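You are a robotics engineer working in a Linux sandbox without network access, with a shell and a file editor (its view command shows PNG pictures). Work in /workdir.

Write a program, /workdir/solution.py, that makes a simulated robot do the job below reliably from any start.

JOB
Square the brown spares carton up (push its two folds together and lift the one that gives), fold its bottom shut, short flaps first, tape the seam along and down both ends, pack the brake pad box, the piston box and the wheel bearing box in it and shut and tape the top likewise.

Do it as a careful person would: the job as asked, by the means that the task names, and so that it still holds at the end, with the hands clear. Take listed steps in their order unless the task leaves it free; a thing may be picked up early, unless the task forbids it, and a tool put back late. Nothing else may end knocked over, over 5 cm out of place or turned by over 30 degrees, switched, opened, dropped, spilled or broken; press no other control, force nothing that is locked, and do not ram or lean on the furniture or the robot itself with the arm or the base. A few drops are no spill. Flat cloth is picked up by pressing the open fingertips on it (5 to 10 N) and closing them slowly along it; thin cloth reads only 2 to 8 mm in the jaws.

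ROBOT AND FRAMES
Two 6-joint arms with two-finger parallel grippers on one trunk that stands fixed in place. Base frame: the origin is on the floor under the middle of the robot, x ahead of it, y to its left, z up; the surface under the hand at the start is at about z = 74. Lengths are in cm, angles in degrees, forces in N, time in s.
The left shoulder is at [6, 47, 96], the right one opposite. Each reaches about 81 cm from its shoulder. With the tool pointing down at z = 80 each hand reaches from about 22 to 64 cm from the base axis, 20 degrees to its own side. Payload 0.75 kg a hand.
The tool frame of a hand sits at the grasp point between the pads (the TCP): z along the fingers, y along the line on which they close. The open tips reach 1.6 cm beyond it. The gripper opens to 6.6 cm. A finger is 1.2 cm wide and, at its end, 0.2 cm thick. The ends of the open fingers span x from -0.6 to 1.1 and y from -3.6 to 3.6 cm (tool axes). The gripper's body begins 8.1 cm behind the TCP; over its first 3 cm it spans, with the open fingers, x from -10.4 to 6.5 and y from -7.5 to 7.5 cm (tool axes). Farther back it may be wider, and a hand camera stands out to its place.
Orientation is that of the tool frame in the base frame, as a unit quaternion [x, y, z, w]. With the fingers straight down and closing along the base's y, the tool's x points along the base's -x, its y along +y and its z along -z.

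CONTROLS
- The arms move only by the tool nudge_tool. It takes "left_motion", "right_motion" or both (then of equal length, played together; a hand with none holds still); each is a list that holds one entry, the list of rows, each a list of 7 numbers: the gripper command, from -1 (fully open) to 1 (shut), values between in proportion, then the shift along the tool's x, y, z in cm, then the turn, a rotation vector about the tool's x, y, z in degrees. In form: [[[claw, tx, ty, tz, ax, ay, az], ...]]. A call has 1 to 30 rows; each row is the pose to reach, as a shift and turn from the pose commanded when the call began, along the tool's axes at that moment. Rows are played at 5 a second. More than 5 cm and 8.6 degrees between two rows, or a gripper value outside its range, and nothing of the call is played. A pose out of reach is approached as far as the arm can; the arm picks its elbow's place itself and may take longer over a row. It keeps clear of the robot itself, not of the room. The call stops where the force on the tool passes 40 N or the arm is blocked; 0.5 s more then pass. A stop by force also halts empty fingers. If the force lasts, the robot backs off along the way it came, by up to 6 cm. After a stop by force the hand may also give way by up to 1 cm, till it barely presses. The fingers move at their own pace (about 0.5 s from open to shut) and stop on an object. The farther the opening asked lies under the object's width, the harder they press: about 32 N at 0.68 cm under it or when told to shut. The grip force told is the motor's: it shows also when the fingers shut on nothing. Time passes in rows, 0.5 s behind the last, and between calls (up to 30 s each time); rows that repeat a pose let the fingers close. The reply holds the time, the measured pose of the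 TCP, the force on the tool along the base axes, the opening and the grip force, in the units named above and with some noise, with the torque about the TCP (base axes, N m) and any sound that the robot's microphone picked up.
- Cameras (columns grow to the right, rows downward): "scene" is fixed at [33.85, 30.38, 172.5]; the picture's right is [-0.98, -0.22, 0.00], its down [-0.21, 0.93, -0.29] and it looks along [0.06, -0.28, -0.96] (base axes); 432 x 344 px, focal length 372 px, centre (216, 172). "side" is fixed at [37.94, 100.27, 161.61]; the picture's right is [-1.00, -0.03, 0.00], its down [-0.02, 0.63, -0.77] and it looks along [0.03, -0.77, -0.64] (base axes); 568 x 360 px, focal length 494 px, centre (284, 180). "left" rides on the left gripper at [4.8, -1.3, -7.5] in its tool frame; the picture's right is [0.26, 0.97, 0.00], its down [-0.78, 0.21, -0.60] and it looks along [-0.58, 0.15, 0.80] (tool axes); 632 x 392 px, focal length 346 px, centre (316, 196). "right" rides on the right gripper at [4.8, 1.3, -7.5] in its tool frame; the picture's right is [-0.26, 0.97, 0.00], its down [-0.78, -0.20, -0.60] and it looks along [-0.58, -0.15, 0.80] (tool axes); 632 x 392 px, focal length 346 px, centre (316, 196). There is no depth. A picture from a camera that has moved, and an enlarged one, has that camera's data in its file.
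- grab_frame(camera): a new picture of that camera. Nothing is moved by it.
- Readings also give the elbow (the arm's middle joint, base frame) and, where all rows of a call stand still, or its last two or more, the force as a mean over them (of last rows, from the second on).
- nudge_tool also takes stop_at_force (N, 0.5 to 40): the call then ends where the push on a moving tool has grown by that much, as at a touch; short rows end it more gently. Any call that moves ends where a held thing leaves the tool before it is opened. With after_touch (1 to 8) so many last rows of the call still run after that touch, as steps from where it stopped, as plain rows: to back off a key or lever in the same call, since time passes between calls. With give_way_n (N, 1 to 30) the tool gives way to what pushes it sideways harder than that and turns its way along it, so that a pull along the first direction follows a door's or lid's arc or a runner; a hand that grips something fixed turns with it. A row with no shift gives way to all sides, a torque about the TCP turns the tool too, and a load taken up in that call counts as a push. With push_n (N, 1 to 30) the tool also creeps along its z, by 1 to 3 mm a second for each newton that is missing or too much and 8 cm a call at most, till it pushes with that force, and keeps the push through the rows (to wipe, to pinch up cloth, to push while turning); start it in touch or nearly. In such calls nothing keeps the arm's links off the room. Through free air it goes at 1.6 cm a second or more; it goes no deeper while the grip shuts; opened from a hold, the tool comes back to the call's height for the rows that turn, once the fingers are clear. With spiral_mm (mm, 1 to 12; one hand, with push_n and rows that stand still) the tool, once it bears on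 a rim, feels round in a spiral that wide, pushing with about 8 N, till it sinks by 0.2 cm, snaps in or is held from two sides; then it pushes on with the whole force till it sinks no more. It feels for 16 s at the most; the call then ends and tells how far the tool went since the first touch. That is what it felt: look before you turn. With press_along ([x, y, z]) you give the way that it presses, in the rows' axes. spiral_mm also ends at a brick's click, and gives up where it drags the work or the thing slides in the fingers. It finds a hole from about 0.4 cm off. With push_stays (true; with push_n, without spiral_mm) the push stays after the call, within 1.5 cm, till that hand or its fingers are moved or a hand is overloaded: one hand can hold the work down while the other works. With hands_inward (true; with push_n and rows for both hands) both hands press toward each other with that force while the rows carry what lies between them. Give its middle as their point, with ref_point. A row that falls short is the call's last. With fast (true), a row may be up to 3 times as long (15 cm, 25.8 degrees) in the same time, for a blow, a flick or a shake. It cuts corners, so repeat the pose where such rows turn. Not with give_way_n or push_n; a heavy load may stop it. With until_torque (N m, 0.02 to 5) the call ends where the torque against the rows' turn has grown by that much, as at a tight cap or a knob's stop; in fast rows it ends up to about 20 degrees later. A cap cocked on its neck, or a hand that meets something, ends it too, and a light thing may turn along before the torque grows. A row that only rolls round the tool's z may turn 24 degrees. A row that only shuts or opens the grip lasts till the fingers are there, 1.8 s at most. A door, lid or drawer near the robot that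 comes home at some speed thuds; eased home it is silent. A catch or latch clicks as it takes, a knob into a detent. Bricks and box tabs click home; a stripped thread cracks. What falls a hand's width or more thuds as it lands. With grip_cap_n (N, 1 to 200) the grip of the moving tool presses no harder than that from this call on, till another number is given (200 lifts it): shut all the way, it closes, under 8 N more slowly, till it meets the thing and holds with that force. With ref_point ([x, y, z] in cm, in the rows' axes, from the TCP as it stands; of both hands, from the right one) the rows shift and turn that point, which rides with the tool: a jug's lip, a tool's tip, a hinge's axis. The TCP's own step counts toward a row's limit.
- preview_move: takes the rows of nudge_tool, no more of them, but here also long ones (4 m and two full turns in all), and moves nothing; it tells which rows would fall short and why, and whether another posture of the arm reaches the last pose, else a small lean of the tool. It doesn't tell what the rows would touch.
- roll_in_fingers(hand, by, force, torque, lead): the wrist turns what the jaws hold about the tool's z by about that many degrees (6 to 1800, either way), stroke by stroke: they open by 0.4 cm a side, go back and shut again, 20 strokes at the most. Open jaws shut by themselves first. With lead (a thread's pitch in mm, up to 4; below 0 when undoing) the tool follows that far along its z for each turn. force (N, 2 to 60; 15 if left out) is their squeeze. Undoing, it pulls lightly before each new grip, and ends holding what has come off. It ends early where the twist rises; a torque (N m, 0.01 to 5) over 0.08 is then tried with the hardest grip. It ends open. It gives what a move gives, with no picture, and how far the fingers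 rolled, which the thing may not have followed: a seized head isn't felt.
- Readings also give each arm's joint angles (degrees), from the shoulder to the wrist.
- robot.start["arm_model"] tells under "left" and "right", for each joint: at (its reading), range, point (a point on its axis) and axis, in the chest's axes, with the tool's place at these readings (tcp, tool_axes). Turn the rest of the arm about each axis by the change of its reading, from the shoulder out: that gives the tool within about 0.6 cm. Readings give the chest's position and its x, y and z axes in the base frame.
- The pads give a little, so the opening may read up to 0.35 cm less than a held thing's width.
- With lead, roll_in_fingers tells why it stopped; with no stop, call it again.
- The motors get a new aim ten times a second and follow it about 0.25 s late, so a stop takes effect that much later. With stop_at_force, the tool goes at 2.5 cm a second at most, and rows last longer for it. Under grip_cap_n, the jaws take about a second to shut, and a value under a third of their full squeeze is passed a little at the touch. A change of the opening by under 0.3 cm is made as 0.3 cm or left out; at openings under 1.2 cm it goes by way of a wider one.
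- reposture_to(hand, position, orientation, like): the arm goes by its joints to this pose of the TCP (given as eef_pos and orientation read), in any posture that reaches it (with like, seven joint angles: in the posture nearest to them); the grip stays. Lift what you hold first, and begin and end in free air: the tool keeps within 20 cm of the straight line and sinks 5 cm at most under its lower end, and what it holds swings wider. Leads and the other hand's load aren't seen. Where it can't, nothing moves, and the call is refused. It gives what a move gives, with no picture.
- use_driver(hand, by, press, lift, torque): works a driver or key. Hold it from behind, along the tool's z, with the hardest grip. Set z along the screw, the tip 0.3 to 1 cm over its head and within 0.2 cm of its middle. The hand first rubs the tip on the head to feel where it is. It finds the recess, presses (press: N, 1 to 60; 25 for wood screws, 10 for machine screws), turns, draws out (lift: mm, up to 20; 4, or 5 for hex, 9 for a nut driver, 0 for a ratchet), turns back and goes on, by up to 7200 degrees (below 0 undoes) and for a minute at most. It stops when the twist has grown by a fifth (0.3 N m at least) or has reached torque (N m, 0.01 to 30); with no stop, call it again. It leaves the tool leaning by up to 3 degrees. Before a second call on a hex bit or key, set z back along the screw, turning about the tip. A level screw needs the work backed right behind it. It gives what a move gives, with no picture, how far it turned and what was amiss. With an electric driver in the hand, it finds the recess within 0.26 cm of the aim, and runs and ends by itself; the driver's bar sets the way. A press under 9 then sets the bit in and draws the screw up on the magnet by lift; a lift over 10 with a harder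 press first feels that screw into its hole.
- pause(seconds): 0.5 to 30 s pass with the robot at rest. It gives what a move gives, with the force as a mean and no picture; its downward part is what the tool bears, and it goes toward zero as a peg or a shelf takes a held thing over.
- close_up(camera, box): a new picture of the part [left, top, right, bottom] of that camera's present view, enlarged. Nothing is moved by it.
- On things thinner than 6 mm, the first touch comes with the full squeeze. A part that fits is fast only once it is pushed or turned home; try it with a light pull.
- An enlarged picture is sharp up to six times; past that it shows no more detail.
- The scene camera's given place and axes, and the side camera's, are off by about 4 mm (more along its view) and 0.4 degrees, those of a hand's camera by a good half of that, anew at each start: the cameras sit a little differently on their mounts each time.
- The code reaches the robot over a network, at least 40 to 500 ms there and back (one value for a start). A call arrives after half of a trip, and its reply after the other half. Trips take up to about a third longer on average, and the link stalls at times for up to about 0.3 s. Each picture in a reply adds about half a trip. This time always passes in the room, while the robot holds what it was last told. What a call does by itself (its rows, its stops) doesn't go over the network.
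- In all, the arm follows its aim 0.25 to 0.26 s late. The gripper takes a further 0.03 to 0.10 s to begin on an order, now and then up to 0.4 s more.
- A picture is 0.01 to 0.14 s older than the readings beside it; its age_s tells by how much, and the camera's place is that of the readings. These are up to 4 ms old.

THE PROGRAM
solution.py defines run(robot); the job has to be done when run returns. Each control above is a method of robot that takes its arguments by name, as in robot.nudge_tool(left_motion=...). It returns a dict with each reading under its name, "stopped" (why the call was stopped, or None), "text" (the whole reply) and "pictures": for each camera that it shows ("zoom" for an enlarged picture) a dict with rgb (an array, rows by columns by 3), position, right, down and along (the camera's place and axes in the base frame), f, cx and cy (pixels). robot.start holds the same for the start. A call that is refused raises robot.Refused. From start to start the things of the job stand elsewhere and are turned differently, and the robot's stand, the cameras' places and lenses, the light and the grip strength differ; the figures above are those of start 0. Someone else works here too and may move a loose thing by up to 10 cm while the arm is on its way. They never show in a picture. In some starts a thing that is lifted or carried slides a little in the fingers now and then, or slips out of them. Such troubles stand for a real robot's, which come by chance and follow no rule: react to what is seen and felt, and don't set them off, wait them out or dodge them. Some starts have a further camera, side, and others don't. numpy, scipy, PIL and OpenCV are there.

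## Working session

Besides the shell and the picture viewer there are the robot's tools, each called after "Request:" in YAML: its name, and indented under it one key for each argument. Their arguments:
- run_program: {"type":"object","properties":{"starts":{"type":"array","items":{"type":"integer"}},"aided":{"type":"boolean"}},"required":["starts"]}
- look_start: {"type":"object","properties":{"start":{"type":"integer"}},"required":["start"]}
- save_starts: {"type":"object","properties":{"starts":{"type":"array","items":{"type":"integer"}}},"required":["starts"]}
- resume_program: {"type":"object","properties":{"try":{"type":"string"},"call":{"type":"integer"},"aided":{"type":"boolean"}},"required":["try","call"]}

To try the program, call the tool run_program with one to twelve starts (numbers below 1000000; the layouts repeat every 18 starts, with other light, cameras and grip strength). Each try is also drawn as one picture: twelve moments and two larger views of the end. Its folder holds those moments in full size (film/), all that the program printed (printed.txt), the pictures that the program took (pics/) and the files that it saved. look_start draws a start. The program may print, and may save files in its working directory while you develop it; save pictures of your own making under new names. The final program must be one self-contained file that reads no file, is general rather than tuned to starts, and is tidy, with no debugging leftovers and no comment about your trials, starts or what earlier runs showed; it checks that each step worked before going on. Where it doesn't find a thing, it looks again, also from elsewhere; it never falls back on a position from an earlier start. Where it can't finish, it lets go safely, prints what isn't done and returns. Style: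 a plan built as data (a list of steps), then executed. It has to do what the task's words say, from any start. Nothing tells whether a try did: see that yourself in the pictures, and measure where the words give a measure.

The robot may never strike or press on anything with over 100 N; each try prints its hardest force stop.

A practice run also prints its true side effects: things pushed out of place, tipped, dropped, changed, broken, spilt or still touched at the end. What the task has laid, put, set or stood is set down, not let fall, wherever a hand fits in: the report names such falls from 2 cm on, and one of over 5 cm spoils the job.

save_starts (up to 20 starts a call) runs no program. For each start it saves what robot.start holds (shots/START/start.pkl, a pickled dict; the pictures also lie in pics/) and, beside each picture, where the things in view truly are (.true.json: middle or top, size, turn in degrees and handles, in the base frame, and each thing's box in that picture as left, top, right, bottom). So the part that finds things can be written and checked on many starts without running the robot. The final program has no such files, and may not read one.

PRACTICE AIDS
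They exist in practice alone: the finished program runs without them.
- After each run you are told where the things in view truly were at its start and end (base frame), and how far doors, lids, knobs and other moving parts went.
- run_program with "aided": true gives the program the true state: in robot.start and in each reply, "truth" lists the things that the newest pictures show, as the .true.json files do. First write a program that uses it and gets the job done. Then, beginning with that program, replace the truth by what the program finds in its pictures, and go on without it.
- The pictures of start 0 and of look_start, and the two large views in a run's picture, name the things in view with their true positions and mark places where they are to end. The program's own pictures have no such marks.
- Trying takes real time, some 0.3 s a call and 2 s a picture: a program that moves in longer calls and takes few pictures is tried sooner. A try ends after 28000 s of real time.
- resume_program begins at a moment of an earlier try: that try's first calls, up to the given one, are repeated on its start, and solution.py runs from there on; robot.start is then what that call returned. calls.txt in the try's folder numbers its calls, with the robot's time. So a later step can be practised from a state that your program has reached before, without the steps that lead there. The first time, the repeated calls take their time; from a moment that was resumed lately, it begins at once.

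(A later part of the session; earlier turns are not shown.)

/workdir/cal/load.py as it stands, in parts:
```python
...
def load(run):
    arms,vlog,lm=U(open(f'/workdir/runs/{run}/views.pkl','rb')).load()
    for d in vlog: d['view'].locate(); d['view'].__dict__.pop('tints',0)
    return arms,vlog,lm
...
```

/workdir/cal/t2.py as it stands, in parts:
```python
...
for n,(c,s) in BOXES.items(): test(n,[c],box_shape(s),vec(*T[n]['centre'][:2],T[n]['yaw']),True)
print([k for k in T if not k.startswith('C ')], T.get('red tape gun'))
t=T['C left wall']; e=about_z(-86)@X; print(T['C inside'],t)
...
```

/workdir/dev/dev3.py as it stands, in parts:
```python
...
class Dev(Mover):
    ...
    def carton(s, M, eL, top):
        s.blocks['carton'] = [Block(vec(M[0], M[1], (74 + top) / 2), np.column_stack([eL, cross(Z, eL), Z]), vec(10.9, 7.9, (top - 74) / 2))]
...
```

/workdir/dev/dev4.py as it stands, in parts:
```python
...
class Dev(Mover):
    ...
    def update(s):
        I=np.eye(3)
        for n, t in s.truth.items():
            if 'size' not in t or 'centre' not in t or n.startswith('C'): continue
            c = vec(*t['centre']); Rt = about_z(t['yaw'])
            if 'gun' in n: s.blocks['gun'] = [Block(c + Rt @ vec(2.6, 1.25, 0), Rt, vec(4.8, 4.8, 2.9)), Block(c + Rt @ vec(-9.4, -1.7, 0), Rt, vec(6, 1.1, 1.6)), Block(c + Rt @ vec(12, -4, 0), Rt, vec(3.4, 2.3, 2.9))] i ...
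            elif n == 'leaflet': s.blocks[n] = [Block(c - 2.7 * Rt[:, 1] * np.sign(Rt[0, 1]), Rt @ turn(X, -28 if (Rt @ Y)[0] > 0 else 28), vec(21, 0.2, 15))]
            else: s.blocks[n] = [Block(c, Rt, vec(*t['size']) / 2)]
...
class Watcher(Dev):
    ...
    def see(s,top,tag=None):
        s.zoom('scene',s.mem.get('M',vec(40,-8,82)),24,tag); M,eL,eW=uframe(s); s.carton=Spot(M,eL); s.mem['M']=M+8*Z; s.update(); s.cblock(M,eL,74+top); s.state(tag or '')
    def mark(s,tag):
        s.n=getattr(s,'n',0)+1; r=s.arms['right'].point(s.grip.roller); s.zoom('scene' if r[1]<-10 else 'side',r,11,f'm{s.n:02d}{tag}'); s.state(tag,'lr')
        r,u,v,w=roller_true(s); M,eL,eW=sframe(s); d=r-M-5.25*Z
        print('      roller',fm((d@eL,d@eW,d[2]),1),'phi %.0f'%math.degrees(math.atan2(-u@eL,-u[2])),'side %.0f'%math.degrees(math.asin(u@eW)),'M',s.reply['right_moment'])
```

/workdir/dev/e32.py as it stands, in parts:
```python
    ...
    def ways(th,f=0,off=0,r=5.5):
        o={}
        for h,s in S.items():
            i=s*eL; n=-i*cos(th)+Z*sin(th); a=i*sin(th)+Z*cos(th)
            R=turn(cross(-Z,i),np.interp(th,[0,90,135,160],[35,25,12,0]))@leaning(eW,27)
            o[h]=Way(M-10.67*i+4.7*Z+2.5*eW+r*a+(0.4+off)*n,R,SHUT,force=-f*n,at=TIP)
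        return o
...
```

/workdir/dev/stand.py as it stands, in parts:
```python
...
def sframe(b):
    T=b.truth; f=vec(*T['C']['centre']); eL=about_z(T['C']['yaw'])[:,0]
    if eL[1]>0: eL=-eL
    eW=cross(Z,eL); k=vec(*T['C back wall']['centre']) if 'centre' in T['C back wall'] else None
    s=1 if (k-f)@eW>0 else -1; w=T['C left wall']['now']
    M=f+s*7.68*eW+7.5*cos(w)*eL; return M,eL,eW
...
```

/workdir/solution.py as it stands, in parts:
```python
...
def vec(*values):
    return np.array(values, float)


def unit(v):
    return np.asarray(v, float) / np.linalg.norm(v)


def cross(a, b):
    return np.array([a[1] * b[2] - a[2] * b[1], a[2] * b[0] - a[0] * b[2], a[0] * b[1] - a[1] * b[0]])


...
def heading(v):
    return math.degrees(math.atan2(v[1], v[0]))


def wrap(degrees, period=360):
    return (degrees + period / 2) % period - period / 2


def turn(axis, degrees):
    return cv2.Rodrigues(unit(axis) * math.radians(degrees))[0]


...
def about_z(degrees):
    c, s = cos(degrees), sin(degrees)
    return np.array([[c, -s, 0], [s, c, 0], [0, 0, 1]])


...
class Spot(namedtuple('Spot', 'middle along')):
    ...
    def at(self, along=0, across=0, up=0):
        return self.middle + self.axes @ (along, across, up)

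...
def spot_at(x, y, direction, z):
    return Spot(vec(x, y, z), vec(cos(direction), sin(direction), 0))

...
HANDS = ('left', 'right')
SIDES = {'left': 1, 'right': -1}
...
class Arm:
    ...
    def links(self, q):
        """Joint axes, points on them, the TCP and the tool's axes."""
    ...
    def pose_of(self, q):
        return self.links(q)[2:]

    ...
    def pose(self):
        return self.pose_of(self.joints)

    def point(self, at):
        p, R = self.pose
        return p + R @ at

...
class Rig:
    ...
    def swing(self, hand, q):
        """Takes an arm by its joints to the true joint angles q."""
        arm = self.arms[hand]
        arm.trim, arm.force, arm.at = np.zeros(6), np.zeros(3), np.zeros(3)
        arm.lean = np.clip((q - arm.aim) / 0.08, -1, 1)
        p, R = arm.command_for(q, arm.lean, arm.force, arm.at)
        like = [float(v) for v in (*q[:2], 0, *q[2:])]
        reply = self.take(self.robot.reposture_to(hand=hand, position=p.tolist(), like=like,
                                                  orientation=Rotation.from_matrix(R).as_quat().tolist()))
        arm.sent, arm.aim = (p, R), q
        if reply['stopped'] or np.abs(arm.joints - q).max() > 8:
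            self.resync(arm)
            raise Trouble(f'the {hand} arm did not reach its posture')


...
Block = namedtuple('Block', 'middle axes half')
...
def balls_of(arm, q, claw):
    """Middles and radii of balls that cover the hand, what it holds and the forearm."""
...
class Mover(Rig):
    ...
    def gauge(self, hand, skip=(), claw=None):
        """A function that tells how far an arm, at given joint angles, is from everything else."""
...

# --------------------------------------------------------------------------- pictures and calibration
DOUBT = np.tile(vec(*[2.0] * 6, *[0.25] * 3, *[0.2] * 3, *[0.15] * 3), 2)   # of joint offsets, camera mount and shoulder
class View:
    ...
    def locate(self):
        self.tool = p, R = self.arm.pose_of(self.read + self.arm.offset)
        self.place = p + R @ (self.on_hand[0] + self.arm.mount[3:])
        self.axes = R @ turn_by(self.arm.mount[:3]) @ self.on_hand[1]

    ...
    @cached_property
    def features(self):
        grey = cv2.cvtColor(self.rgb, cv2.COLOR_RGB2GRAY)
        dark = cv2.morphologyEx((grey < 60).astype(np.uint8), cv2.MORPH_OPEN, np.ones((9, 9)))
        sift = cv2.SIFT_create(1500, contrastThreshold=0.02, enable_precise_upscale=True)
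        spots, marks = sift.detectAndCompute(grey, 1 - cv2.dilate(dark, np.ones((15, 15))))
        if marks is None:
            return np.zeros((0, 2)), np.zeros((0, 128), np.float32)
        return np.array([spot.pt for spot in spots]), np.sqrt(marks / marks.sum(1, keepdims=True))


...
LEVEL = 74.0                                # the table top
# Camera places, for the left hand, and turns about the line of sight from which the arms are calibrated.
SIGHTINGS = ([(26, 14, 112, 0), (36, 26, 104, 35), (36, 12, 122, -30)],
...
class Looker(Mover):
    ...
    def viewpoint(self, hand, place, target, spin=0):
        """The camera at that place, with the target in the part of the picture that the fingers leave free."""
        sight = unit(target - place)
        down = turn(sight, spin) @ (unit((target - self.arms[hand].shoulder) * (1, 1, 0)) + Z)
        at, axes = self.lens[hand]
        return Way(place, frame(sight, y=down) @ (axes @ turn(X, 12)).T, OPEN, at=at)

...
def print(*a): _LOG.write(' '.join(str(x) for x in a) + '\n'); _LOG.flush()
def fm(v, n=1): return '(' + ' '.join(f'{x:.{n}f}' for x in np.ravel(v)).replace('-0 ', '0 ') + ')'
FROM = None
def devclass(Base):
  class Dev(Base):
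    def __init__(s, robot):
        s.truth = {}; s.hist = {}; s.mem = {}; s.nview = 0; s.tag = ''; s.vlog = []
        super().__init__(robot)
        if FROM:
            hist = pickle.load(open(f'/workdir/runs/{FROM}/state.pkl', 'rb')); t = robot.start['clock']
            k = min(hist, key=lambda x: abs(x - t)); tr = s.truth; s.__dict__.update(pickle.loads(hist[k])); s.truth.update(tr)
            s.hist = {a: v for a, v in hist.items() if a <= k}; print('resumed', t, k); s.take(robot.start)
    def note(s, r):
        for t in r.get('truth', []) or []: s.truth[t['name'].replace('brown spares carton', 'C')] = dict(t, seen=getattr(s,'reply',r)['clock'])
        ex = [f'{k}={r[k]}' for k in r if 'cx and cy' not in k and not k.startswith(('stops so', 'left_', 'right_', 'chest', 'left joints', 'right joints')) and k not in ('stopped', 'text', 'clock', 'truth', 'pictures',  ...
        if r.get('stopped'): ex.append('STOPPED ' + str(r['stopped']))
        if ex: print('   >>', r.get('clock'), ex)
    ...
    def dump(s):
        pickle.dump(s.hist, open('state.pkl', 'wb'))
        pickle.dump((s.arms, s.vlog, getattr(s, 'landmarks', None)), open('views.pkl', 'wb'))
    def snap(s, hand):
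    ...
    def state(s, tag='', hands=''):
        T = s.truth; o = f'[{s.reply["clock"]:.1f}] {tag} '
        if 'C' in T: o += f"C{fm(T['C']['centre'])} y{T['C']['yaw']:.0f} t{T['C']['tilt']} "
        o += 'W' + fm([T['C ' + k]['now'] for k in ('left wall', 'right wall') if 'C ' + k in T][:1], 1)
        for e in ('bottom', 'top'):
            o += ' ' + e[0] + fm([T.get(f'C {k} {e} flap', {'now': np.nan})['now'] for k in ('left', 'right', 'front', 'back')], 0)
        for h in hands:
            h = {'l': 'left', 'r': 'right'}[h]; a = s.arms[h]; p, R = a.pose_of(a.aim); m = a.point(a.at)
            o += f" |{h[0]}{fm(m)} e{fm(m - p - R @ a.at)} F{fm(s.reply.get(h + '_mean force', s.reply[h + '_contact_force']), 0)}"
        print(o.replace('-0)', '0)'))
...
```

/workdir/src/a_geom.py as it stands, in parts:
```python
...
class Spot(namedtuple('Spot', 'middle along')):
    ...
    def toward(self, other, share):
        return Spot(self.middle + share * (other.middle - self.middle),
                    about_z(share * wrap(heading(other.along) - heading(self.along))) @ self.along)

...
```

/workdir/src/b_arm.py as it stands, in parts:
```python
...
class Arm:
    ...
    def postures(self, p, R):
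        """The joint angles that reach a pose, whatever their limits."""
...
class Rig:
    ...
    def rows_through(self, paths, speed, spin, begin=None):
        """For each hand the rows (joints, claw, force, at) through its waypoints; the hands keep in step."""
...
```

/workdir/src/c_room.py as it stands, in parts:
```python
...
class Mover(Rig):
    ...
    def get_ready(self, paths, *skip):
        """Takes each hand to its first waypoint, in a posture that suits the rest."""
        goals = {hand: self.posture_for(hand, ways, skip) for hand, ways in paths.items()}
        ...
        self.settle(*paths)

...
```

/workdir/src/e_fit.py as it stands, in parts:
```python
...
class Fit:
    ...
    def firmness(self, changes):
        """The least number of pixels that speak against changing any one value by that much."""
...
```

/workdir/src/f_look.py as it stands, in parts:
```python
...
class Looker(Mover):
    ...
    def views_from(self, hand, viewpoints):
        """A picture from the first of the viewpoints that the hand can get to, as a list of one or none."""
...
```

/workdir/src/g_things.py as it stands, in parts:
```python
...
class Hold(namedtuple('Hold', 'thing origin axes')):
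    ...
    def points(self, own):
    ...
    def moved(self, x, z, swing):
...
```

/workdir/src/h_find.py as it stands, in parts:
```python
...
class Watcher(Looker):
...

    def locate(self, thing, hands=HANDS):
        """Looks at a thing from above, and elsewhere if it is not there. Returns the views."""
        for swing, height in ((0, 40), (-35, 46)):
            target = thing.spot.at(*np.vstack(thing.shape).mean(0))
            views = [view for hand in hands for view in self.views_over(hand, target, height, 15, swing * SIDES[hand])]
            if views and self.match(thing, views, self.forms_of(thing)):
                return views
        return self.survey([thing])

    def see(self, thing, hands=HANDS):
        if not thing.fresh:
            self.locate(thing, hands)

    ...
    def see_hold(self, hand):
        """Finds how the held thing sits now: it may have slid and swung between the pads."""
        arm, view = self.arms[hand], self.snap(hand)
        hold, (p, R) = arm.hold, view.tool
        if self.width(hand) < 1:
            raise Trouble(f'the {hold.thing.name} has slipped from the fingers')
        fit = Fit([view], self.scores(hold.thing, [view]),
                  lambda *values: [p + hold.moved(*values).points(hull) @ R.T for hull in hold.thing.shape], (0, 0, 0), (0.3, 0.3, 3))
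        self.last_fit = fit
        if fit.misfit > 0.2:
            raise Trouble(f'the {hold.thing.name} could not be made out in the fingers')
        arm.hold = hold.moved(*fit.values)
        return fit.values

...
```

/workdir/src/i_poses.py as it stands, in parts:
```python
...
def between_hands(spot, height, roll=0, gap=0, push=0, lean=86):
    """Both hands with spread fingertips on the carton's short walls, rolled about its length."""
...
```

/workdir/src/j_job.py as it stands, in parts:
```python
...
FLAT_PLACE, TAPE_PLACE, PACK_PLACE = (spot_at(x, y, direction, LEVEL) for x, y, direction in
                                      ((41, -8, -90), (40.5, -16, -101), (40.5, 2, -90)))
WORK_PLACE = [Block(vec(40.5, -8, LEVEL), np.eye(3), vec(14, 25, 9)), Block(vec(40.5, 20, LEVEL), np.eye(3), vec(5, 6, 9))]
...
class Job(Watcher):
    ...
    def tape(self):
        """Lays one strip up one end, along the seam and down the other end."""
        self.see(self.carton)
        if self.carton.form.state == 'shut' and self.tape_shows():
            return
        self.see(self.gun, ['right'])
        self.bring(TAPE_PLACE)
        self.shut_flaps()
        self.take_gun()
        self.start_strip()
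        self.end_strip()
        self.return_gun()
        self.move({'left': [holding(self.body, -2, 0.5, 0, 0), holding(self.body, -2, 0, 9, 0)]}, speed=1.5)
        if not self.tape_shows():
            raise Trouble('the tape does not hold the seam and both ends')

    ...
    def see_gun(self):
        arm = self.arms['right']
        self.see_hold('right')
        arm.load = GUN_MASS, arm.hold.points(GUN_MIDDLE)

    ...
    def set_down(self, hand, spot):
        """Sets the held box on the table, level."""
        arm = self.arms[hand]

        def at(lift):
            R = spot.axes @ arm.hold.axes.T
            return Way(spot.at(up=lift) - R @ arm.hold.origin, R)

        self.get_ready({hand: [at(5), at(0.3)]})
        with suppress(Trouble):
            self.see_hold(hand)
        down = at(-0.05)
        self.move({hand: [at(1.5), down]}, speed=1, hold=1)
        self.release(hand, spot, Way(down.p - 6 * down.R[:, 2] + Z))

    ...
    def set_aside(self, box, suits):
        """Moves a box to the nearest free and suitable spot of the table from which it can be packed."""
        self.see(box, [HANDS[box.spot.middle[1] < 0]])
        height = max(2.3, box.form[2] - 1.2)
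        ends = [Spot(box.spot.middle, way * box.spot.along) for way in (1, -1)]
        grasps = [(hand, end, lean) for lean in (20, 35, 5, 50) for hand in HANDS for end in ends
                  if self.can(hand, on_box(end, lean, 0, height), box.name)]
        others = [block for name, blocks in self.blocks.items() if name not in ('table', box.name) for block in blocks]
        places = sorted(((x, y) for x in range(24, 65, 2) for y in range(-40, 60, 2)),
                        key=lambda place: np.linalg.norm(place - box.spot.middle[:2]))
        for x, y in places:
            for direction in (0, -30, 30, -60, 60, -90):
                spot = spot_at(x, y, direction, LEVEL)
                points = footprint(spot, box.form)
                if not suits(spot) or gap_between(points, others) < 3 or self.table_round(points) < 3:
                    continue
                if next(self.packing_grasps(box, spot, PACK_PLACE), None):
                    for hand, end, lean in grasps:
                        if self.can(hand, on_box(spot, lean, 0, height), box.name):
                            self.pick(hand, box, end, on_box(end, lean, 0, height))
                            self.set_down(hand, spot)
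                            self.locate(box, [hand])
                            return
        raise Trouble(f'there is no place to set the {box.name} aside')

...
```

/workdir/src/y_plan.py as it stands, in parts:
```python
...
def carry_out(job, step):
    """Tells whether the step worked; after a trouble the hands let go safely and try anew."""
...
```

```bash
cd /workdir
cat > dev/dev6.py <<'E'
# ---------------------------------------------------------------- dev helpers
import pickle, os, sys, time, traceback
from PIL import Image
np.set_printoptions(precision=2, suppress=True, linewidth=160)
_LOG = open('log.txt', 'w'); _print = print
def print(*a): _LOG.write(' '.join(str(x) for x in a) + '\n'); _LOG.flush()
def fm(v, n=1): return '(' + ' '.join(f'{x:.{n}f}' for x in np.ravel(v)).replace('-0 ', '0 ') + ')'
FROM = None; MARKS = True; UNTIL = 99; KEEP = True
class Dev(Job):
    def __init__(s, robot):
        s.truth = {}; s.hist = {}; s.mem = {}; s.nview = 0; s.tag = ''; s.vlog = []; s.stepno = 0
        super().__init__(robot)
        if FROM:
            hist = pickle.load(open(f'/workdir/runs/{FROM}/state.pkl', 'rb')); t = robot.start['clock']
            k = min(hist, key=lambda x: abs(x - t)); tr = s.truth; fresh = s.things; s.__dict__.update(pickle.loads(hist[k])); s.truth.update(tr)
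            for n, th in s.things.items(): th.forms, th.colours = fresh[n].forms, fresh[n].colours
            s.hist = {a: v for a, v in hist.items() if a <= k}; print('resumed', t, k); s.take(robot.start)
    def note(s, r):
        for t in r.get('truth', []) or []: s.truth[t['name'].replace('brown spares carton', 'C').replace('red tape', 'tape')] = dict(t, seen=getattr(s,'reply',r)['clock'])
        ex = [f'{k}={r[k]}' for k in r if 'cx and cy' not in k and not k.startswith(('stops so', 'left_', 'right_', 'chest', 'left joints', 'right joints')) and k not in ('stopped', 'text', 'clock', 'truth', 'pictures', 'arm_model', 'taken')]
        if r.get('stopped'): ex.append('STOPPED ' + str(r['stopped']))
        if ex: print('   >>', r.get('clock'), ex)
    def take(s, r):
        s.note(r); return super().take(r)
    def save(s):
        s.hist[s.reply['clock']] = pickle.dumps({k: v for k, v in s.__dict__.items() if k not in ('robot', 'reply', 'hist', 'vlog', 'last_fit')})
    def dump(s):
        pickle.dump(s.hist, open('state.pkl', 'wb'))
        for d in s.vlog:
            for k in ('tints', 'features'): d['view'].__dict__.pop(k, 0)
        if KEEP: pickle.dump((s.arms, s.vlog, s.bare), open('views.pkl', 'wb'))
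    def snap(s, hand):
        robot = s.robot
        class Tap:
            def grab_frame(_, **k): r = robot.grab_frame(**k); s.note(r); return r
        s.robot = Tap()
        try: v = super().snap(hand)
        finally: s.robot = robot
        f = sys._getframe(1); names = []
        while f and len(names) < 6: names.append(f.f_code.co_name); f = f.f_back
        s.tag = next((n for n in names if n in ('calibrate', 'survey', 'locate', 'confirm', 'see_hold', 'tape_shows')), '')
        s.nview += 1; s.vlog.append(dict(n=s.nview, tag=s.tag, t=s.reply['clock'], view=v, truth=dict(s.truth), blocks=dict(s.blocks), hold=s.arms[hand].hold, things={n: (t.spot, t.form) for n, t in s.things.items()}))
        if s.tag != 'calibrate': Image.fromarray(v.rgb).save(f'v{s.nview:03d}{s.tag[:4]}{hand[0]}.jpg', quality=85)
        return v
    def pic(s, cam, name=None, box=None):
        r = s.robot.grab_frame(camera=cam) if box is None else s.robot.close_up(camera=cam, box=[int(b) for b in box]); s.note(r)
        p = r['pictures'][cam if box is None else 'zoom']
        if name: Image.fromarray(p['rgb']).save(name + '.png')
        return p
    def zoom(s, cam, Xp, half, name=None):
        p = s.mem.get(cam)
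        if p is None: p = s.mem[cam] = {k: (v.shape if k == 'rgb' else v) for k, v in s.pic(cam).items()}
        d = np.asarray(Xp) - p['position']; z = d @ p['along']; u = p['cx'] + p['f'] * (d @ p['right']) / z; v = p['cy'] + p['f'] * (d @ p['down']) / z
        H, W = p['rgb'][:2]; r = half * p['f'] / z; rw = r * W / H
        try: return s.pic(cam, name, [max(0, u - rw), max(0, v - r), min(W, u + rw), min(H, v + r)])
        except s.robot.Refused: return s.pic(cam, name)
    def true_pose(s, name):
        T = s.truth
        if name == CARTON:
            if 'C' in T and 'C back wall' in T: return (vec(*T['C']['centre']) + T['C back wall']['centre']) / 2, T['C']['yaw']
        elif name in T: return vec(*(T[name]['handles'][0] if name == GUN else T[name]['centre'])), T[name]['yaw']
    def flaps(s):
        T = s.truth; o = 'W' + fm([T['C ' + k]['now'] for k in ('left wall', 'right wall') if 'C ' + k in T][:1], 0)
        for e in ('bottom', 'top'): o += ' ' + e[0] + fm([T.get(f'C {k} {e} flap', {'now': np.nan})['now'] for k in ('left', 'right', 'front', 'back')], 0)
        return o if 'C' in T else ''
    def convinces(s, thing, form, fits):
        ok = super().convinces(thing, form, fits); f = fits[form]; tp = s.true_pose(thing.name)
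        e = '' if tp is None else 'err' + fm([*(f.values[:2] - tp[0][:2]), wrap(f.values[2] - tp[1], 180)], 2)
        rest = sorted((g.best - f.best, k) for k, g in fits.items() if k != form)[-1:]
        print(f"  [{s.reply['clock']:.0f}] v{s.nview} {'ok ' if ok else 'NO '}{thing.name[:6]} {form[1] if thing.name == CARTON else '' if form == next(iter(thing.forms)) else form} {fm(f.values)} {e} mis {f.misfit:.3f} firm {f.firmness((.6, .6, 4)):.0f}",
              *[f'next {k[1]} {d:.0f} {s.flaps()}' for d, k in rest if thing.name == CARTON])
        return ok
    def judge(s, thing, wrong, seen):
        tp = s.true_pose(thing.name); e = '' if tp is None else 'err' + fm([*(thing.spot.middle - tp[0])[:2], wrap(heading(thing.spot.along) - tp[1], 180)], 2)
        print(f"  [{s.reply['clock']:.0f}] v{s.nview} confirm {thing.name[:6]} {wrong}/{seen} {e}"); super().judge(thing, wrong, seen)
    def see_hold(s, hand):
        try: return super().see_hold(hand)
        finally:
            a = s.arms[hand]; f = s.__dict__.get('last_fit'); p, R = a.pose; n = a.hold.thing.name; o = ''
            if n in s.truth:
                t = s.truth[n]; own = vec(0, 0, 2.9) if n == GUN else vec(0, 0, a.hold.thing.form[2] / 2); tp = s.true_pose(n)[0]
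                o = 'err' + fm(a.hold.points(own) - R.T @ (tp - p))
                if n == GUN: d = R.T @ (vec(*t['centre']) - tp); o += f' piv {a.hold.pivot:.1f} true {heading((-d[0], d[2])):.1f}'
            if f: print(f"  [{s.reply['clock']:.0f}] v{s.nview} hold {n[:6]} {fm(f.values)} mis {f.misfit:.3f} w {s.width(hand)} {o}")
    def tape_shows(s):
        r = super().tape_shows(); print('  tape', r, fm(s.last_shares, 2)); return r
    def state(s, tag='', hands=''):
        o = f'  [{s.reply["clock"]:.1f}] {tag} '; tp = s.true_pose(CARTON)
        if tp: o += f"C{fm(tp[0])} y{tp[1]:.0f} " + s.flaps()
        for h in hands:
            h = {'l': 'left', 'r': 'right'}[h]; a = s.arms[h]; p, R = a.pose_of(a.aim); m = a.point(a.at)
            o += f" |{h[0]} e{fm(m - p - R @ a.at)} F{fm(s.reply.get(h + '_mean force', s.reply[h + '_contact_force']), 0)}"
        print(o.replace('-0)', '0)'))
    def mark(s, tag):
        a = s.arms['right']; r = a.point(a.at); o = ''
        if MARKS:
            s.n = getattr(s, 'n', 0) + 1; s.zoom('scene', r, 16, f'm{s.n:02d}{tag}')
            if GUN in s.truth and a.hold:
                t = s.truth[GUN]; H = vec(*t['handles'][0]); d = unit(t['centre'] - H); w = unit(cross(d, a.pose[1][:, 1])); u = turn(w, -10.25) @ d
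                c, y = s.true_pose(CARTON); b = spot_at(*c[:2], -90 + wrap(y + 90, 180), c[2] + 5.25)
                o = 'roller' + fm((H + 23.75 * u - 3.55 * cross(w, u) - b.middle) @ b.axes) + ' slant %.0f' % math.degrees(math.atan2(-u @ b.along, -u[2]))
        s.state(tag + ' ' + o, 'lr')
def main(b):
    while b.stepno < min(len(PLAN), UNTIL):
        step = PLAN[b.stepno]; b.save(); print(f"== {b.stepno} [{b.reply['clock']:.1f}] {step.words}")
        if not carry_out(b, step): print('GAVE UP'); break
        b.stepno += 1
    b.save(); _print('reached step', b.stepno, 'of', len(PLAN))
def run(robot):
    import types; m = types.ModuleType(__name__); m.__dict__.update(globals()); sys.modules[__name__] = m
    b = Dev(robot); t = time.time()
    try: main(b)
    except Trouble as e: print('TROUBLE', e, traceback.format_exc()[-500:])
    except Exception as e: print('CRASH', traceback.format_exc()[-1500:])
    print('real', round(time.time() - t), 'clock', b.reply['clock']); b.dump()
E
cat > dev/mk.sh <<'E'
#!/bin/bash
# mk.sh [python lines...] : dev build
cd /workdir; cat src/[a-y]_*.py dev/dev6.py > solution.py; for a in "$@"; do if [ -f "$a" ]; then cat "$a"; else echo "$a"; fi >> solution.py; done; python3 -m py_compile solution.py && echo ok
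E
cat > dev/calls.py <<'E'
import sys,re
R='/workdir/runs/'+sys.argv[1]; C=[(int(l.split()[0]),float(l.split()[1])) for l in open(R+'/calls.txt') if l[0].isdigit()]
for l in open(R+'/log.txt'):
    m=re.match(r'== (\d+) \[([\d.]+)\] (.*)',l)
    if m: t=float(m[2]); print(m[1],m[3][:14],'call',[n for n,c in C if abs(c-t)<0.06][:1],end='; ')
print()
E
cat > dev/mock3.py <<'E'
import pickle,time,glob,sys,json
for f in sorted(glob.glob('/workdir/src/[a-y]_*.py')): exec(compile(open(f).read(),f.split('/')[-1],'exec'))
np.set_printoptions(precision=1, suppress=True, linewidth=160)
def fm(v, n=0): return '(' + ' '.join(f'{x:.{n}f}' for x in np.ravel(v)) + ')'
class Fake:
    Refused=KeyError
    def __init__(s,k): s.start=pickle.load(open(f'/workdir/shots/{k}/start.pkl','rb'))
class Mock(Job):
    rows=0; quiet=False
    def __init__(s,r): super().__init__(r); s.swept=[]
    def play(s,rows,**o):
        s.rows+=max(map(len,rows.values())); f=sys._getframe(1); n=[]
        while f: n.append(f'{f.f_code.co_name}:{f.f_lineno}') if f.f_code.co_filename.startswith('j_') and f.f_code.co_name!='both' else 0; f=f.f_back
        for h,st in rows.items():
            a=s.arms[h]; skip=('carton','table')+((GUN,) if h=='right' and 'gun' in str(n) else ())+(HANDS if len(rows)>1 else ())+(tuple(BOXES) if any(w in str(n) for w in('pick','release','grasp')) else ())
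            g=s.gauge(h,skip); Q=np.array([a.aim]+[x[0] for x in st])
            c=min(g(q) for q in Q); j=np.abs(np.diff(Q,axis=0)).max(); d=max(np.linalg.norm(a.links(q)[1][3]-a.shoulder) for q in Q); rm=min(map(a.room,Q))
            if not s.quiet and (c<0.3 or j>16 or d>59.3 or rm<5): print(f'   {n[:2]} {h} clear {c:.1f} jump {j:.0f} reach {d:.1f} room {rm:.0f}',fm(Q[0]),fm(Q[-1]))
            if sys._getframe(1).f_code.co_name!='glide' and not any(w in str(n) for w in('pack','aside','gun')): s.swept+=[np.c_[balls_of(a,x[0],x[1])] for x in st]
            a.aim,a.claw,a.force,a.at=st[-1]; a.read=a.aim-a.offset
    def snap(s,h): return True
    def match(s,thing,views,forms): thing.fresh=True; return True
    def confirm(s,thing,*h): thing.fresh=False; s.w=2.1 if thing is s.gun else thing.form[1]
    def width(s,h): return s.w
    def see_hold(s,h):
        a=s.arms[h]
        if a.hold.thing is s.gun:
            lean=math.degrees(math.acos(-a.pose[1][2,2]))
            if a.hold.pivot<103: a.hold=a.hold.moved(0,0,lean+64-a.hold.pivot)
        return 0,0,0
    def mark(s,t): pass
    def tape_shows(s):
        body=s.body; s.carton.fresh=True
        v=[s.views_from(hand, (s.viewpoint(hand, body.at(-side * far, -aside, up), body.at(-side * 7, 0, 4), spin) for far, aside, up in ((32, 6, 22), (28, 8, 26), (24, 8, 28)) for spin in (0, 40, -40))) for hand,side in SIDES.items()]
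        return all(v)
    def lies_in_carton(s,box): s.locate(s.carton); return box.name not in s.blocks
    def set_down(s,h,spot): print('     park',s.arms[h].hold.thing.name,h,fm(s.arms[h].hold.thing.spot.middle[:2]),'->',fm(spot.middle[:2]),round(heading(spot.along))); super().set_down(h,spot)
def play(b,first=2):
    for step in PLAN[first:]:
        t=time.time(); r=b.rows
        try: step.action(b)
        except Trouble as e:
            import traceback; print('TROUBLE',step.words,e,[f'{x.name}:{x.lineno}' for x in traceback.extract_tb(e.__traceback__) if x.filename.startswith('j_')]); return False
        if not b.quiet: print(f'{step.words}: rows {b.rows-r} cpu {time.time()-t:.1f}')
    return True
E
cat > dev/m3.py <<'E'
exec(open('/workdir/dev/mock3.py').read())
b=Mock(Fake(0)); del b.blocks['unknown']; R=about_z(-19)@turn(Y,28); b.blocks['leaflet']=[Block(vec(69,-11.6,87.3),R,vec(0.4,21,15))]
b.put(b.carton,spot_at(44,-14.3,-95,74)); b.put(b.gun,spot_at(35,-55.2,0,74))
for n,x,y,a in((BRAKE,35.7,30.8,-66),(PISTON,56.8,17.9,-100),(BEARING,49.8,30.1,-20)): b.put(b.things[n],spot_at(x,y,a,74))
for t in b.things.values(): t.fresh=True
b.bare[12:,:125]=True
play(b); pickle.dump(np.vstack(b.swept),open('/workdir/tmp/swept.pkl','wb'))
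E
python3 dev/m3.py
```

```text
Traceback (most recent call last):
  File "/workdir/dev/m3.py", line 7, in <module>
    play(b); pickle.dump(np.vstack(b.swept),open('/workdir/tmp/swept.pkl','wb'))
    ~~~~^^^
  File "<string>", line 41, in play
  File "j_job.py", line 93, in square
  File "j_job.py", line 369, in clear_work_place
  File "j_job.py", line 373, in set_aside
TypeError: tuple indices must be integers or slices, not numpy.bool
```

```bash
cd /workdir; cat > dev/sub.py <<'E'
def sub(path, a, b, n=1):
    import glob
    path=glob.glob('/workdir/src/'+path+'*.py')[0] if '/' not in path else path
    s=open(path).read(); assert a in s, (path,a); open(path,'w').write(s.replace(a,b) if n==0 else s.replace(a,b,n))
E
python3 - <<'E'
exec(open('/workdir/dev/sub.py').read())
sub('j_',", [HANDS[box.spot.middle[1] < 0]])",")",0)
sub('j_',"self.see(self.gun, ['right'])","self.see(self.gun)")
sub('j_',"self.locate(box, [hand])","self.locate(box)")
sub('h_','''    def locate(self, thing, hands=HANDS):
        """Looks at a thing from above, and elsewhere if it is not there. Returns the views."""
''','''    def locate(self, thing):
        """Looks at a thing from above, and elsewhere if it is not there. Returns the views."""
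        hands = HANDS if thing is self.carton else ['left' if thing.spot.middle[1] > 0 else 'right']
''')
sub('h_','''    def see(self, thing, hands=HANDS):
        if not thing.fresh:
            self.locate(thing, hands)''','''    def see(self, thing):
        if not thing.fresh:
            self.locate(thing)''')
E
python3 dev/m3.py
```

```text
     park brake pad box left (36 31) -> (36 30) 0
TROUBLE square the carton up the left arm has no room at [36. 30. 81.] ['square:93', 'clear_work_place:369', 'set_aside:391', 'set_down:334']Traceback (most recent call last):
  File "/workdir/dev/m3.py", line 7, in <module>
    play(b); pickle.dump(np.vstack(b.swept),open('/workdir/tmp/swept.pkl','wb'))
                         ~~~~~~~~~^^^^^^^^^
    return _nx.concatenate(arrs, 0, dtype=dtype, casting=casting)
           ~~~~~~~~~~~~~~~^^^^^^^^^^^^^^^^^^^^^^^^^^^^^^^^^^^^^^^
ValueError: need at least one array to concatenate
```

```bash
cd /workdir; python3 - <<'E'
exec(open('/workdir/dev/sub.py').read())
sub('j_',"self.get_ready({hand: [at(5), at(0.3)]})","self.get_ready({hand: [at(5), at(0)]}, 'table')")
E
python3 dev/m3.py; cat > dev/swept.py <<'E'
import pickle,numpy as np
S=pickle.load(open('/workdir/tmp/swept.pkl','rb')); S=S[S[:,2]-S[:,3]<81]
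print('    '+''.join(f'{y:3d}' for y in range(44,-46,-2)))
for x in range(58,20,-2):
    o=''
    for y in range(44,-46,-2):
        d2=S[:,3]**2-(S[:,0]-x)**2-(S[:,1]-y)**2; k=d2>0
        o+=f'{(S[k,2]-np.sqrt(d2[k])).min()-74:3.0f}' if k.any() else '  .'
    print(f'{x:3d} '+o)
E
python3 dev/swept.py
```

```text
     park brake pad box left (36 31) -> (36 30) 0
     park piston box left (57 18) -> (58 20) -30
square the carton up: rows 450 cpu 0.5
stand it bottom up: rows 168 cpu 0.2
fold its bottom shut: rows 376 cpu 0.4
   ['start_strip:255', 'tape:204'] right clear -1.9 jump 1 reach 58.9 room 18 (51 33 38 -10 95 61) (48 19 54 -5 85 61)
   ['start_strip:261', 'tape:204'] left clear -1.8 jump 5 reach 57.1 room 16 (70 54 50 -65 40 -100) (71 45 55 -27 45 -139)
tape its bottom: rows 690 cpu 0.4
TROUBLE turn it over the left arm has no room at [43. -2. 83.] ['turn_over:135', 'carry:80', 'ready_both:34']
     44 42 40 38 36 34 32 30 28 26 24 22 20 18 16 14 12 10  8  6  4  2  0 -2 -4 -6 -8-10-12-14-16-18-20-22-24-26-28-30-32-34-36-38-40-42-44
 58   .  .  .  .  .  .  .  .  .  .  .  .  .  .  .  .  .  .  .  .  .  .  .  .  .  .  .  .  .  .  .  .  .  .  .  .  .  .  .  .  .  .  .  .  .
 56   .  .  .  .  .  .  .  .  .  .  .  .  .  .  .  .  .  .  .  .  .  .  .  .  .  .  .  .  .  .  .  .  .  .  .  .  .  .  .  .  .  .  .  .  .
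 54   .  .  .  .  .  .  .  .  .  .  .  .  .  .  .  .  .  .  .  .  .  .  .  .  .  .  .  .  .  .  .  .  .  .  .  .  .  .  .  .  .  .  .  .  .
 52   .  .  .  .  .  .  .  .  .  .  .  .  .  .  .  .  .  .  .  .  .  .  .  .  .  .  .  .  .  .  .  .  .  .  .  .  .  .  .  .  .  .  .  .  .
 50   .  .  .  .  .  .  .  .  .  .  .  .  .  .  .  .  .  .  .  .  .  .  .  .  .  .  .  .  .  .  .  .  .  .  .  .  .  .  .  .  .  .  .  .  .
 48   .  .  .  .  .  .  .  .  .  .  6  5  5  5  6  8  .  .  .  .  .  .  .  .  .  .  .  .  .  .  .  .  .  7  7  7  .  .  .  .  .  .  .  .  .
 46   .  .  .  .  .  .  .  .  .  .  6  5  5  4  6  7  .  .  .  .  .  .  .  .  .  .  6  4  .  .  .  6  6  7  7  7  .  .  .  .  .  .  .  .  .
 44   .  .  .  .  .  8  8  8  8  3  2  2  2  3  3  4  5  .  .  .  .  .  .  .  6  4  2  1  .  6  2  1  4  3  3  3  5  5  8  7  8  8  .  .  .
 42   .  .  .  .  7  6  6  6  5  2  1  1  1  2  2  1  1  3  .  .  .  .  .  5  2  1  4  .  2  1  2  5  5  2  2  2  1  3  6  6  6  6  8  .  .
 40   .  .  .  .  7  6  6  6  6  2  1  1  1  2  2  1  1  3  .  .  .  .  .  6  4  .  .  .  4  6  .  6  6  2  2  2  1  3  6  6  6  6  8  .  .
 38   .  .  .  .  .  8  8  8  8  3  2  2  2  3  3  4  5  .  .  .  .  .  .  .  .  .  .  .  .  .  7  7  6  3  3  3  5  5  8  7  8  8  .  .  .
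 36   .  .  .  .  .  .  .  .  .  .  6  5  5  4  6  7  .  .  .  .  .  .  .  .  .  .  .  .  .  .  .  8  7  7  7  7  .  .  .  .  .  .  .  .  .
 34   .  .  .  .  .  .  .  .  .  .  6  5  5  5  6  8  .  .  .  .  .  .  .  .  .  .  .  .  .  .  .  .  .  7  7  7  .  .  .  .  .  .  .  .  .
 32   .  .  .  .  .  .  .  .  .  .  .  .  .  .  .  .  .  .  .  .  .  .  .  .  .  .  .  .  .  .  .  .  .  .  .  .  .  .  .  .  .  .  .  .  .
 30   .  .  .  .  .  .  .  .  .  .  .  .  .  .  .  .  .  .  .  .  .  .  .  .  .  .  .  .  .  .  .  .  .  .  .  .  .  .  .  .  .  .  .  .  .
 28   .  .  .  .  .  .  .  .  .  .  .  .  .  .  .  .  .  .  .  .  .  .  .  .  .  .  .  .  .  .  .  .  .  .  .  .  .  .  .  .  .  .  .  .  .
 26   .  .  .  .  .  .  .  .  .  .  .  .  .  .  .  .  .  .  .  .  .  .  .  .  .  .  .  .  .  .  .  .  .  .  .  .  .  .  .  .  .  .  .  .  .
 24   .  .  .  .  .  .  .  .  .  .  .  .  .  .  .  .  .  .  .  .  .  .  .  .  .  .  .  .  .  .  .  .  .  .  .  .  .  .  .  .  .  .  .  .  .
 22   .  .  .  .  .  .  .  .  .  .  .  .  .  .  .  .  .  .  .  .  .  .  .  .  .  .  .  .  .  .  .  .  .  .  .  .  .  .  .  .  .  .  .  .  .
```

```bash
cd /workdir; sed -i 's/((41, -8, -90), (40.5, -16, -101), (40.5, 2, -90))/((41, -10, -90), (40.5, -16, -101), (40.5, 0, -90))/' src/j_job.py; cat > dev/m4.py <<'E'
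exec(open('/workdir/dev/mock3.py').read())
b=Mock(Fake(0)); del b.blocks['unknown'],b.blocks['leaflet']
for name,start in (('tape',TAPE_PLACE),('tape-5',spot_at(40.5,-16,-95,74)),('pack',PACK_PLACE)):
  for r0 in (-90,90):
    def at(share, up, gap=0, push=6): return between_hands(start.toward(PACK_PLACE, share), 8.9 + up, r0*(1-2*share), gap, push, 86)
    st=[at(0,0,3.5,0),at(0,0)]+[at(s,4.5) for s in np.linspace(0,1,7)]+[at(1,0),at(1,0,3.5,0)]
    for h in HANDS:
        a=b.arms[h]; ways=[s[h] for s in st]; w=ways[0]
        for q in a.postures(w.p-w.R@w.at,w.R):
            try: P=np.array([r[0] for r in b.rows_through({h:ways},2,6,q)[h]]); print(name,r0,h,fm(q),'room %.0f jump %.0f clear %.1f'%(min(map(a.room,P)),np.abs(np.diff(P,axis=0)).max(),min(map(b.gauge(h,HANDS,0),P))))
            except Trouble as e: print(name,r0,h,fm(q),e)
E
python3 dev/m4.py; head -12 runs/073_start0/log.txt | cut -c1-200
```

```text
tape -90 left (35 59 81 112 73 126) the left arm cannot reach [42. -1. 87.]
tape -90 left (35 59 81 -68 -73 -54) room 9 jump 5 clear 1.0
tape -90 right (-9 45 134 96 90 91) the right arm cannot reach [ 39. -21.  87.]
tape -90 right (-9 45 134 -84 -90 -89) room 15 jump 6 clear 1.0
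tape 90 left (33 65 68 102 77 -44) the left arm cannot reach [41.  5. 87.]
tape 90 left (33 65 68 -78 -77 136) room 3 jump 6 clear 1.0
tape 90 right (-9 46 126 88 90 -82) the right arm cannot reach [ 40. -18.  87.]
tape 90 right (-9 46 126 -92 -90 98) room 15 jump 5 clear 1.0
tape-5 -90 left (37 56 91 121 71 118) the left arm cannot reach [41. -0. 87.]
tape-5 -90 left (37 56 91 -59 -71 -62) room 12 jump 5 clear 1.0
tape-5 -90 right (-9 46 126 90 90 98) the right arm cannot reach [ 40. -21.  87.]
tape-5 -90 right (-9 46 126 -90 -90 -82) room 15 jump 6 clear 1.0
tape-5 90 left (35 60 80 110 74 -53) the left arm cannot reach [41.  5. 87.]
tape-5 90 left (35 60 80 -70 -74 127) room 8 jump 6 clear 1.0
tape-5 90 right (-9 47 118 83 92 -75) the right arm cannot reach [ 40. -17.  87.]
tape-5 90 right (-9 47 118 -97 -92 105) room 13 jump 5 clear 1.0
pack -90 left (19 48 117 112 84 104) the left arm cannot reach [40. 11. 87.]
pack -90 left (19 48 117 -68 -84 -76) room 19 jump 6 clear 1.0
pack -90 right (19 48 117 112 84 104) the right arm cannot reach [ 40. -11.  87.]
pack -90 right (19 48 117 -68 -84 -76) room 19 jump 6 clear 1.0
pack 90 left (17 50 108 102 85 -68) the left arm cannot reach [40. 11. 87.]
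pack 90 left (17 50 108 -78 -85 112) room 19 jump 6 clear 1.0
pack 90 right (17 50 108 102 85 -68) the right arm cannot reach [ 40. -11.  87.]
pack 90 right (17 50 108 -78 -85 112) room 19 jump 6 clear 1.0
resumed 380.7 380.7
{'name': 'red tape gun', 'centre': [44.9, -43.4, 76.9], 'size': [30.7, 12.5, 5.8], 'yaw': -1.0, 'tilt': 0, 'foot_top_z': [74.0, 79.8], 'handles': [[35.6, -45.0, 76.9]]}
90 {'left': array([ 31.3 ,  58.31,  83.88, -74.54, -78.31, 126.22]), 'right': array([ -0.59,  45.76, 125.13, -86.64, -89.46,  99.09])}
-90 {'left': array([ 33.4 ,  54.33,  94.49, -64.26, -75.28, -62.2 ]), 'right': array([  0.53,  44.95, 133.14, -77.48, -89.59, -88.13])}
planning 8.634801626205444
[398.8] f1 C(32.4 -11.4 86.6) y-98 t90 W(90.0) b(90 90 90 89) t(0 0 -1 2) |l(41.5 3.1 82.8) e(-0.0 0.1 -0.1) F(3 -2 -5) |r(37.2 -27.8 82.8) e(0.0 0.0 -0.1) F(-2 0 3)
[404.4] f2 C(32.3 -11.5 91.1) y-98 t90 W(90.0) b(90 90 90 89) t(0 0 -1 2) |l(41.4 -1.8 87.3) e(-0.1 -0.1 -0.1) F(5 4 -4) |r(38.4 -23.2 87.2) e(-0.1 0.1 -0.2) F(1 -6 -4)
[410.3] f3 C(43.5 -6.0 94.8) y-94 t179 W(90.0) b(90 90 90 89) t(0 1 -1 1) |l(40.8 5.1 87.3) e(-0.2 -0.1 -0.1) F(4 4 -4) |r(39.4 -16.5 87.3) e(-0.1 0.1 -0.1) F(-4 -7 2)
[416.2] f4 C(47.4 1.0 83.7) y-90 t90 W(90.0) b(90 90 90 89) t(1 1 -1 1) |l(40.2 11.7 87.2) e(-0.3 -0.2 -0.2) F(0 7 0) |r(40.6 -9.9 87.3) e(0.1 0.0 -0.1) F(-4 -9 2)
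[419.5] f5 C(47.5 0.8 79.5) y-91 t90 W(90.0) b(90 90 90 89) t(1 1 -1 1) |l(40.5 11.8 83.0) e(-0.0 -0.1 -0.1) F(-3 7 3) |r(40.5 -9.9 83.1) e(-0.0 0.0 -0.0) F(-3 -8 2)
[422.3] f6 C(47.9 0.9 79.2) y-91 t89 W(90.0) b(90 90 90 89) t(1 1 -1 1) |l(40.4 14.9 83.0) e(-0.1 0.0 -0.1) F(4 -1 -5) |r(40.6 -12.9 83.1) e(0.1 -0.0 0.0) F(4 2 -5)
```

```bash
cd /workdir; sed -e 's/35.7,30.8,-66/30,45,0/; s/56.8,17.9,-100/55,35,0/; s/49.8,30.1,-20/45,48,0/; s/35,-55.2/35,-45.2/' dev/m3.py > dev/m3b.py; python3 dev/m3b.py; python3 dev/swept.py
```

```text
square the carton up: rows 242 cpu 0.2
stand it bottom up: rows 165 cpu 0.2
fold its bottom shut: rows 373 cpu 0.4
   ['start_strip:255', 'tape:204'] right clear -1.9 jump 1 reach 58.9 room 18 (51 33 38 -10 95 61) (48 19 54 -5 85 61)
   ['start_strip:261', 'tape:204'] left clear -1.8 jump 5 reach 57.1 room 16 (70 54 50 -65 40 -100) (71 45 55 -27 45 -139)
tape its bottom: rows 692 cpu 0.4
TROUBLE turn it over the left arm cannot reach [38. 10. 91.] ['turn_over:135', 'carry:81', 'both:31']
     44 42 40 38 36 34 32 30 28 26 24 22 20 18 16 14 12 10  8  6  4  2  0 -2 -4 -6 -8-10-12-14-16-18-20-22-24-26-28-30-32-34-36-38-40-42-44
 58   .  .  .  .  .  .  .  .  .  .  .  .  .  .  .  .  .  .  .  .  .  .  .  .  .  .  .  .  .  .  .  .  .  .  .  .  .  .  .  .  .  .  .  .  .
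 56   .  .  .  .  .  .  .  .  .  .  .  .  .  .  .  .  .  .  .  .  .  .  .  .  .  .  .  .  .  .  .  .  .  .  .  .  .  .  .  .  .  .  .  .  .
 54   .  .  .  .  .  .  .  .  .  .  .  .  .  .  .  .  .  .  .  .  .  .  .  .  .  .  .  .  .  .  .  .  .  .  .  .  .  .  .  .  .  .  .  .  .
 52   .  .  .  .  .  .  .  .  .  .  .  .  .  .  .  .  .  .  .  .  .  .  .  .  .  .  .  .  .  .  .  .  .  .  .  .  .  .  .  .  .  .  .  .  .
 50   .  .  .  .  .  .  .  .  .  .  .  .  .  .  .  .  .  .  .  .  .  .  .  .  .  .  .  .  .  .  .  .  .  .  .  .  .  .  .  .  .  .  .  .  .
 48   .  .  .  .  .  .  .  .  .  .  .  6  5  5  5  6  8  .  .  .  .  .  .  .  .  .  .  .  .  .  .  .  .  .  7  7  7  .  .  .  .  .  .  .  .
 46   .  .  .  .  .  .  .  .  .  .  .  6  5  5  4  6  7  .  .  .  .  .  .  .  .  .  6  4  .  .  .  6  6  7  7  7  7  .  .  .  .  .  .  .  .
 44   .  .  .  .  .  .  8  8  8  8  3  2  2  2  3  3  4  5  .  .  .  .  .  .  .  5  3  1  .  .  4  1  4  6  3  3  3  5  5  8  7  8  8  .  .
 42   .  .  .  .  .  7  6  6  6  5  2  1  1  1  2  2  1  1  3  .  .  .  .  .  5  2  1  .  .  2  2  4  5  5  2  2  2  1  3  6  6  6  6  8  .
 40   .  .  .  .  .  7  6  6  6  6  2  1  1  1  2  2  1  1  3  .  .  .  .  .  6  4  .  .  .  4  6  .  6  6  2  2  2  1  3  6  6  6  6  8  .
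 38   .  .  .  .  .  .  8  8  8  8  3  2  2  2  3  3  4  5  .  .  .  .  .  .  .  .  .  .  .  .  .  7  7  6  3  3  3  5  5  8  7  8  8  .  .
 36   .  .  .  .  .  .  .  .  .  .  .  6  5  5  4  6  7  .  .  .  .  .  .  .  .  .  .  .  .  .  .  .  8  7  7  7  7  .  .  .  .  .  .  .  .
 34   .  .  .  .  .  .  .  .  .  .  .  6  5  5  5  6  8  .  .  .  .  .  .  .  .  .  .  .  .  .  .  .  .  .  7  7  7  .  .  .  .  .  .  .  .
 32   .  .  .  .  .  .  .  .  .  .  .  .  .  .  .  .  .  .  .  .  .  .  .  .  .  .  .  .  .  .  .  .  .  .  .  .  .  .  .  .  .  .  .  .  .
 30   .  .  .  .  .  .  .  .  .  .  .  .  .  .  .  .  .  .  .  .  .  .  .  .  .  .  .  .  .  .  .  .  .  .  .  .  .  .  .  .  .  .  .  .  .
 28   .  .  .  .  .  .  .  .  .  .  .  .  .  .  .  .  .  .  .  .  .  .  .  .  .  .  .  .  .  .  .  .  .  .  .  .  .  .  .  .  .  .  .  .  .
 26   .  .  .  .  .  .  .  .  .  .  .  .  .  .  .  .  .  .  .  .  .  .  .  .  .  .  .  .  .  .  .  .  .  .  .  .  .  .  .  .  .  .  .  .  .
 24   .  .  .  .  .  .  .  .  .  .  .  .  .  .  .  .  .  .  .  .  .  .  .  .  .  .  .  .  .  .  .  .  .  .  .  .  .  .  .  .  .  .  .  .  .
 22   .  .  .  .  .  .  .  .  .  .  .  .  .  .  .  .  .  .  .  .  .  .  .  .  .  .  .  .  .  .  .  .  .  .  .  .  .  .  .  .  .  .  .  .  .
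```

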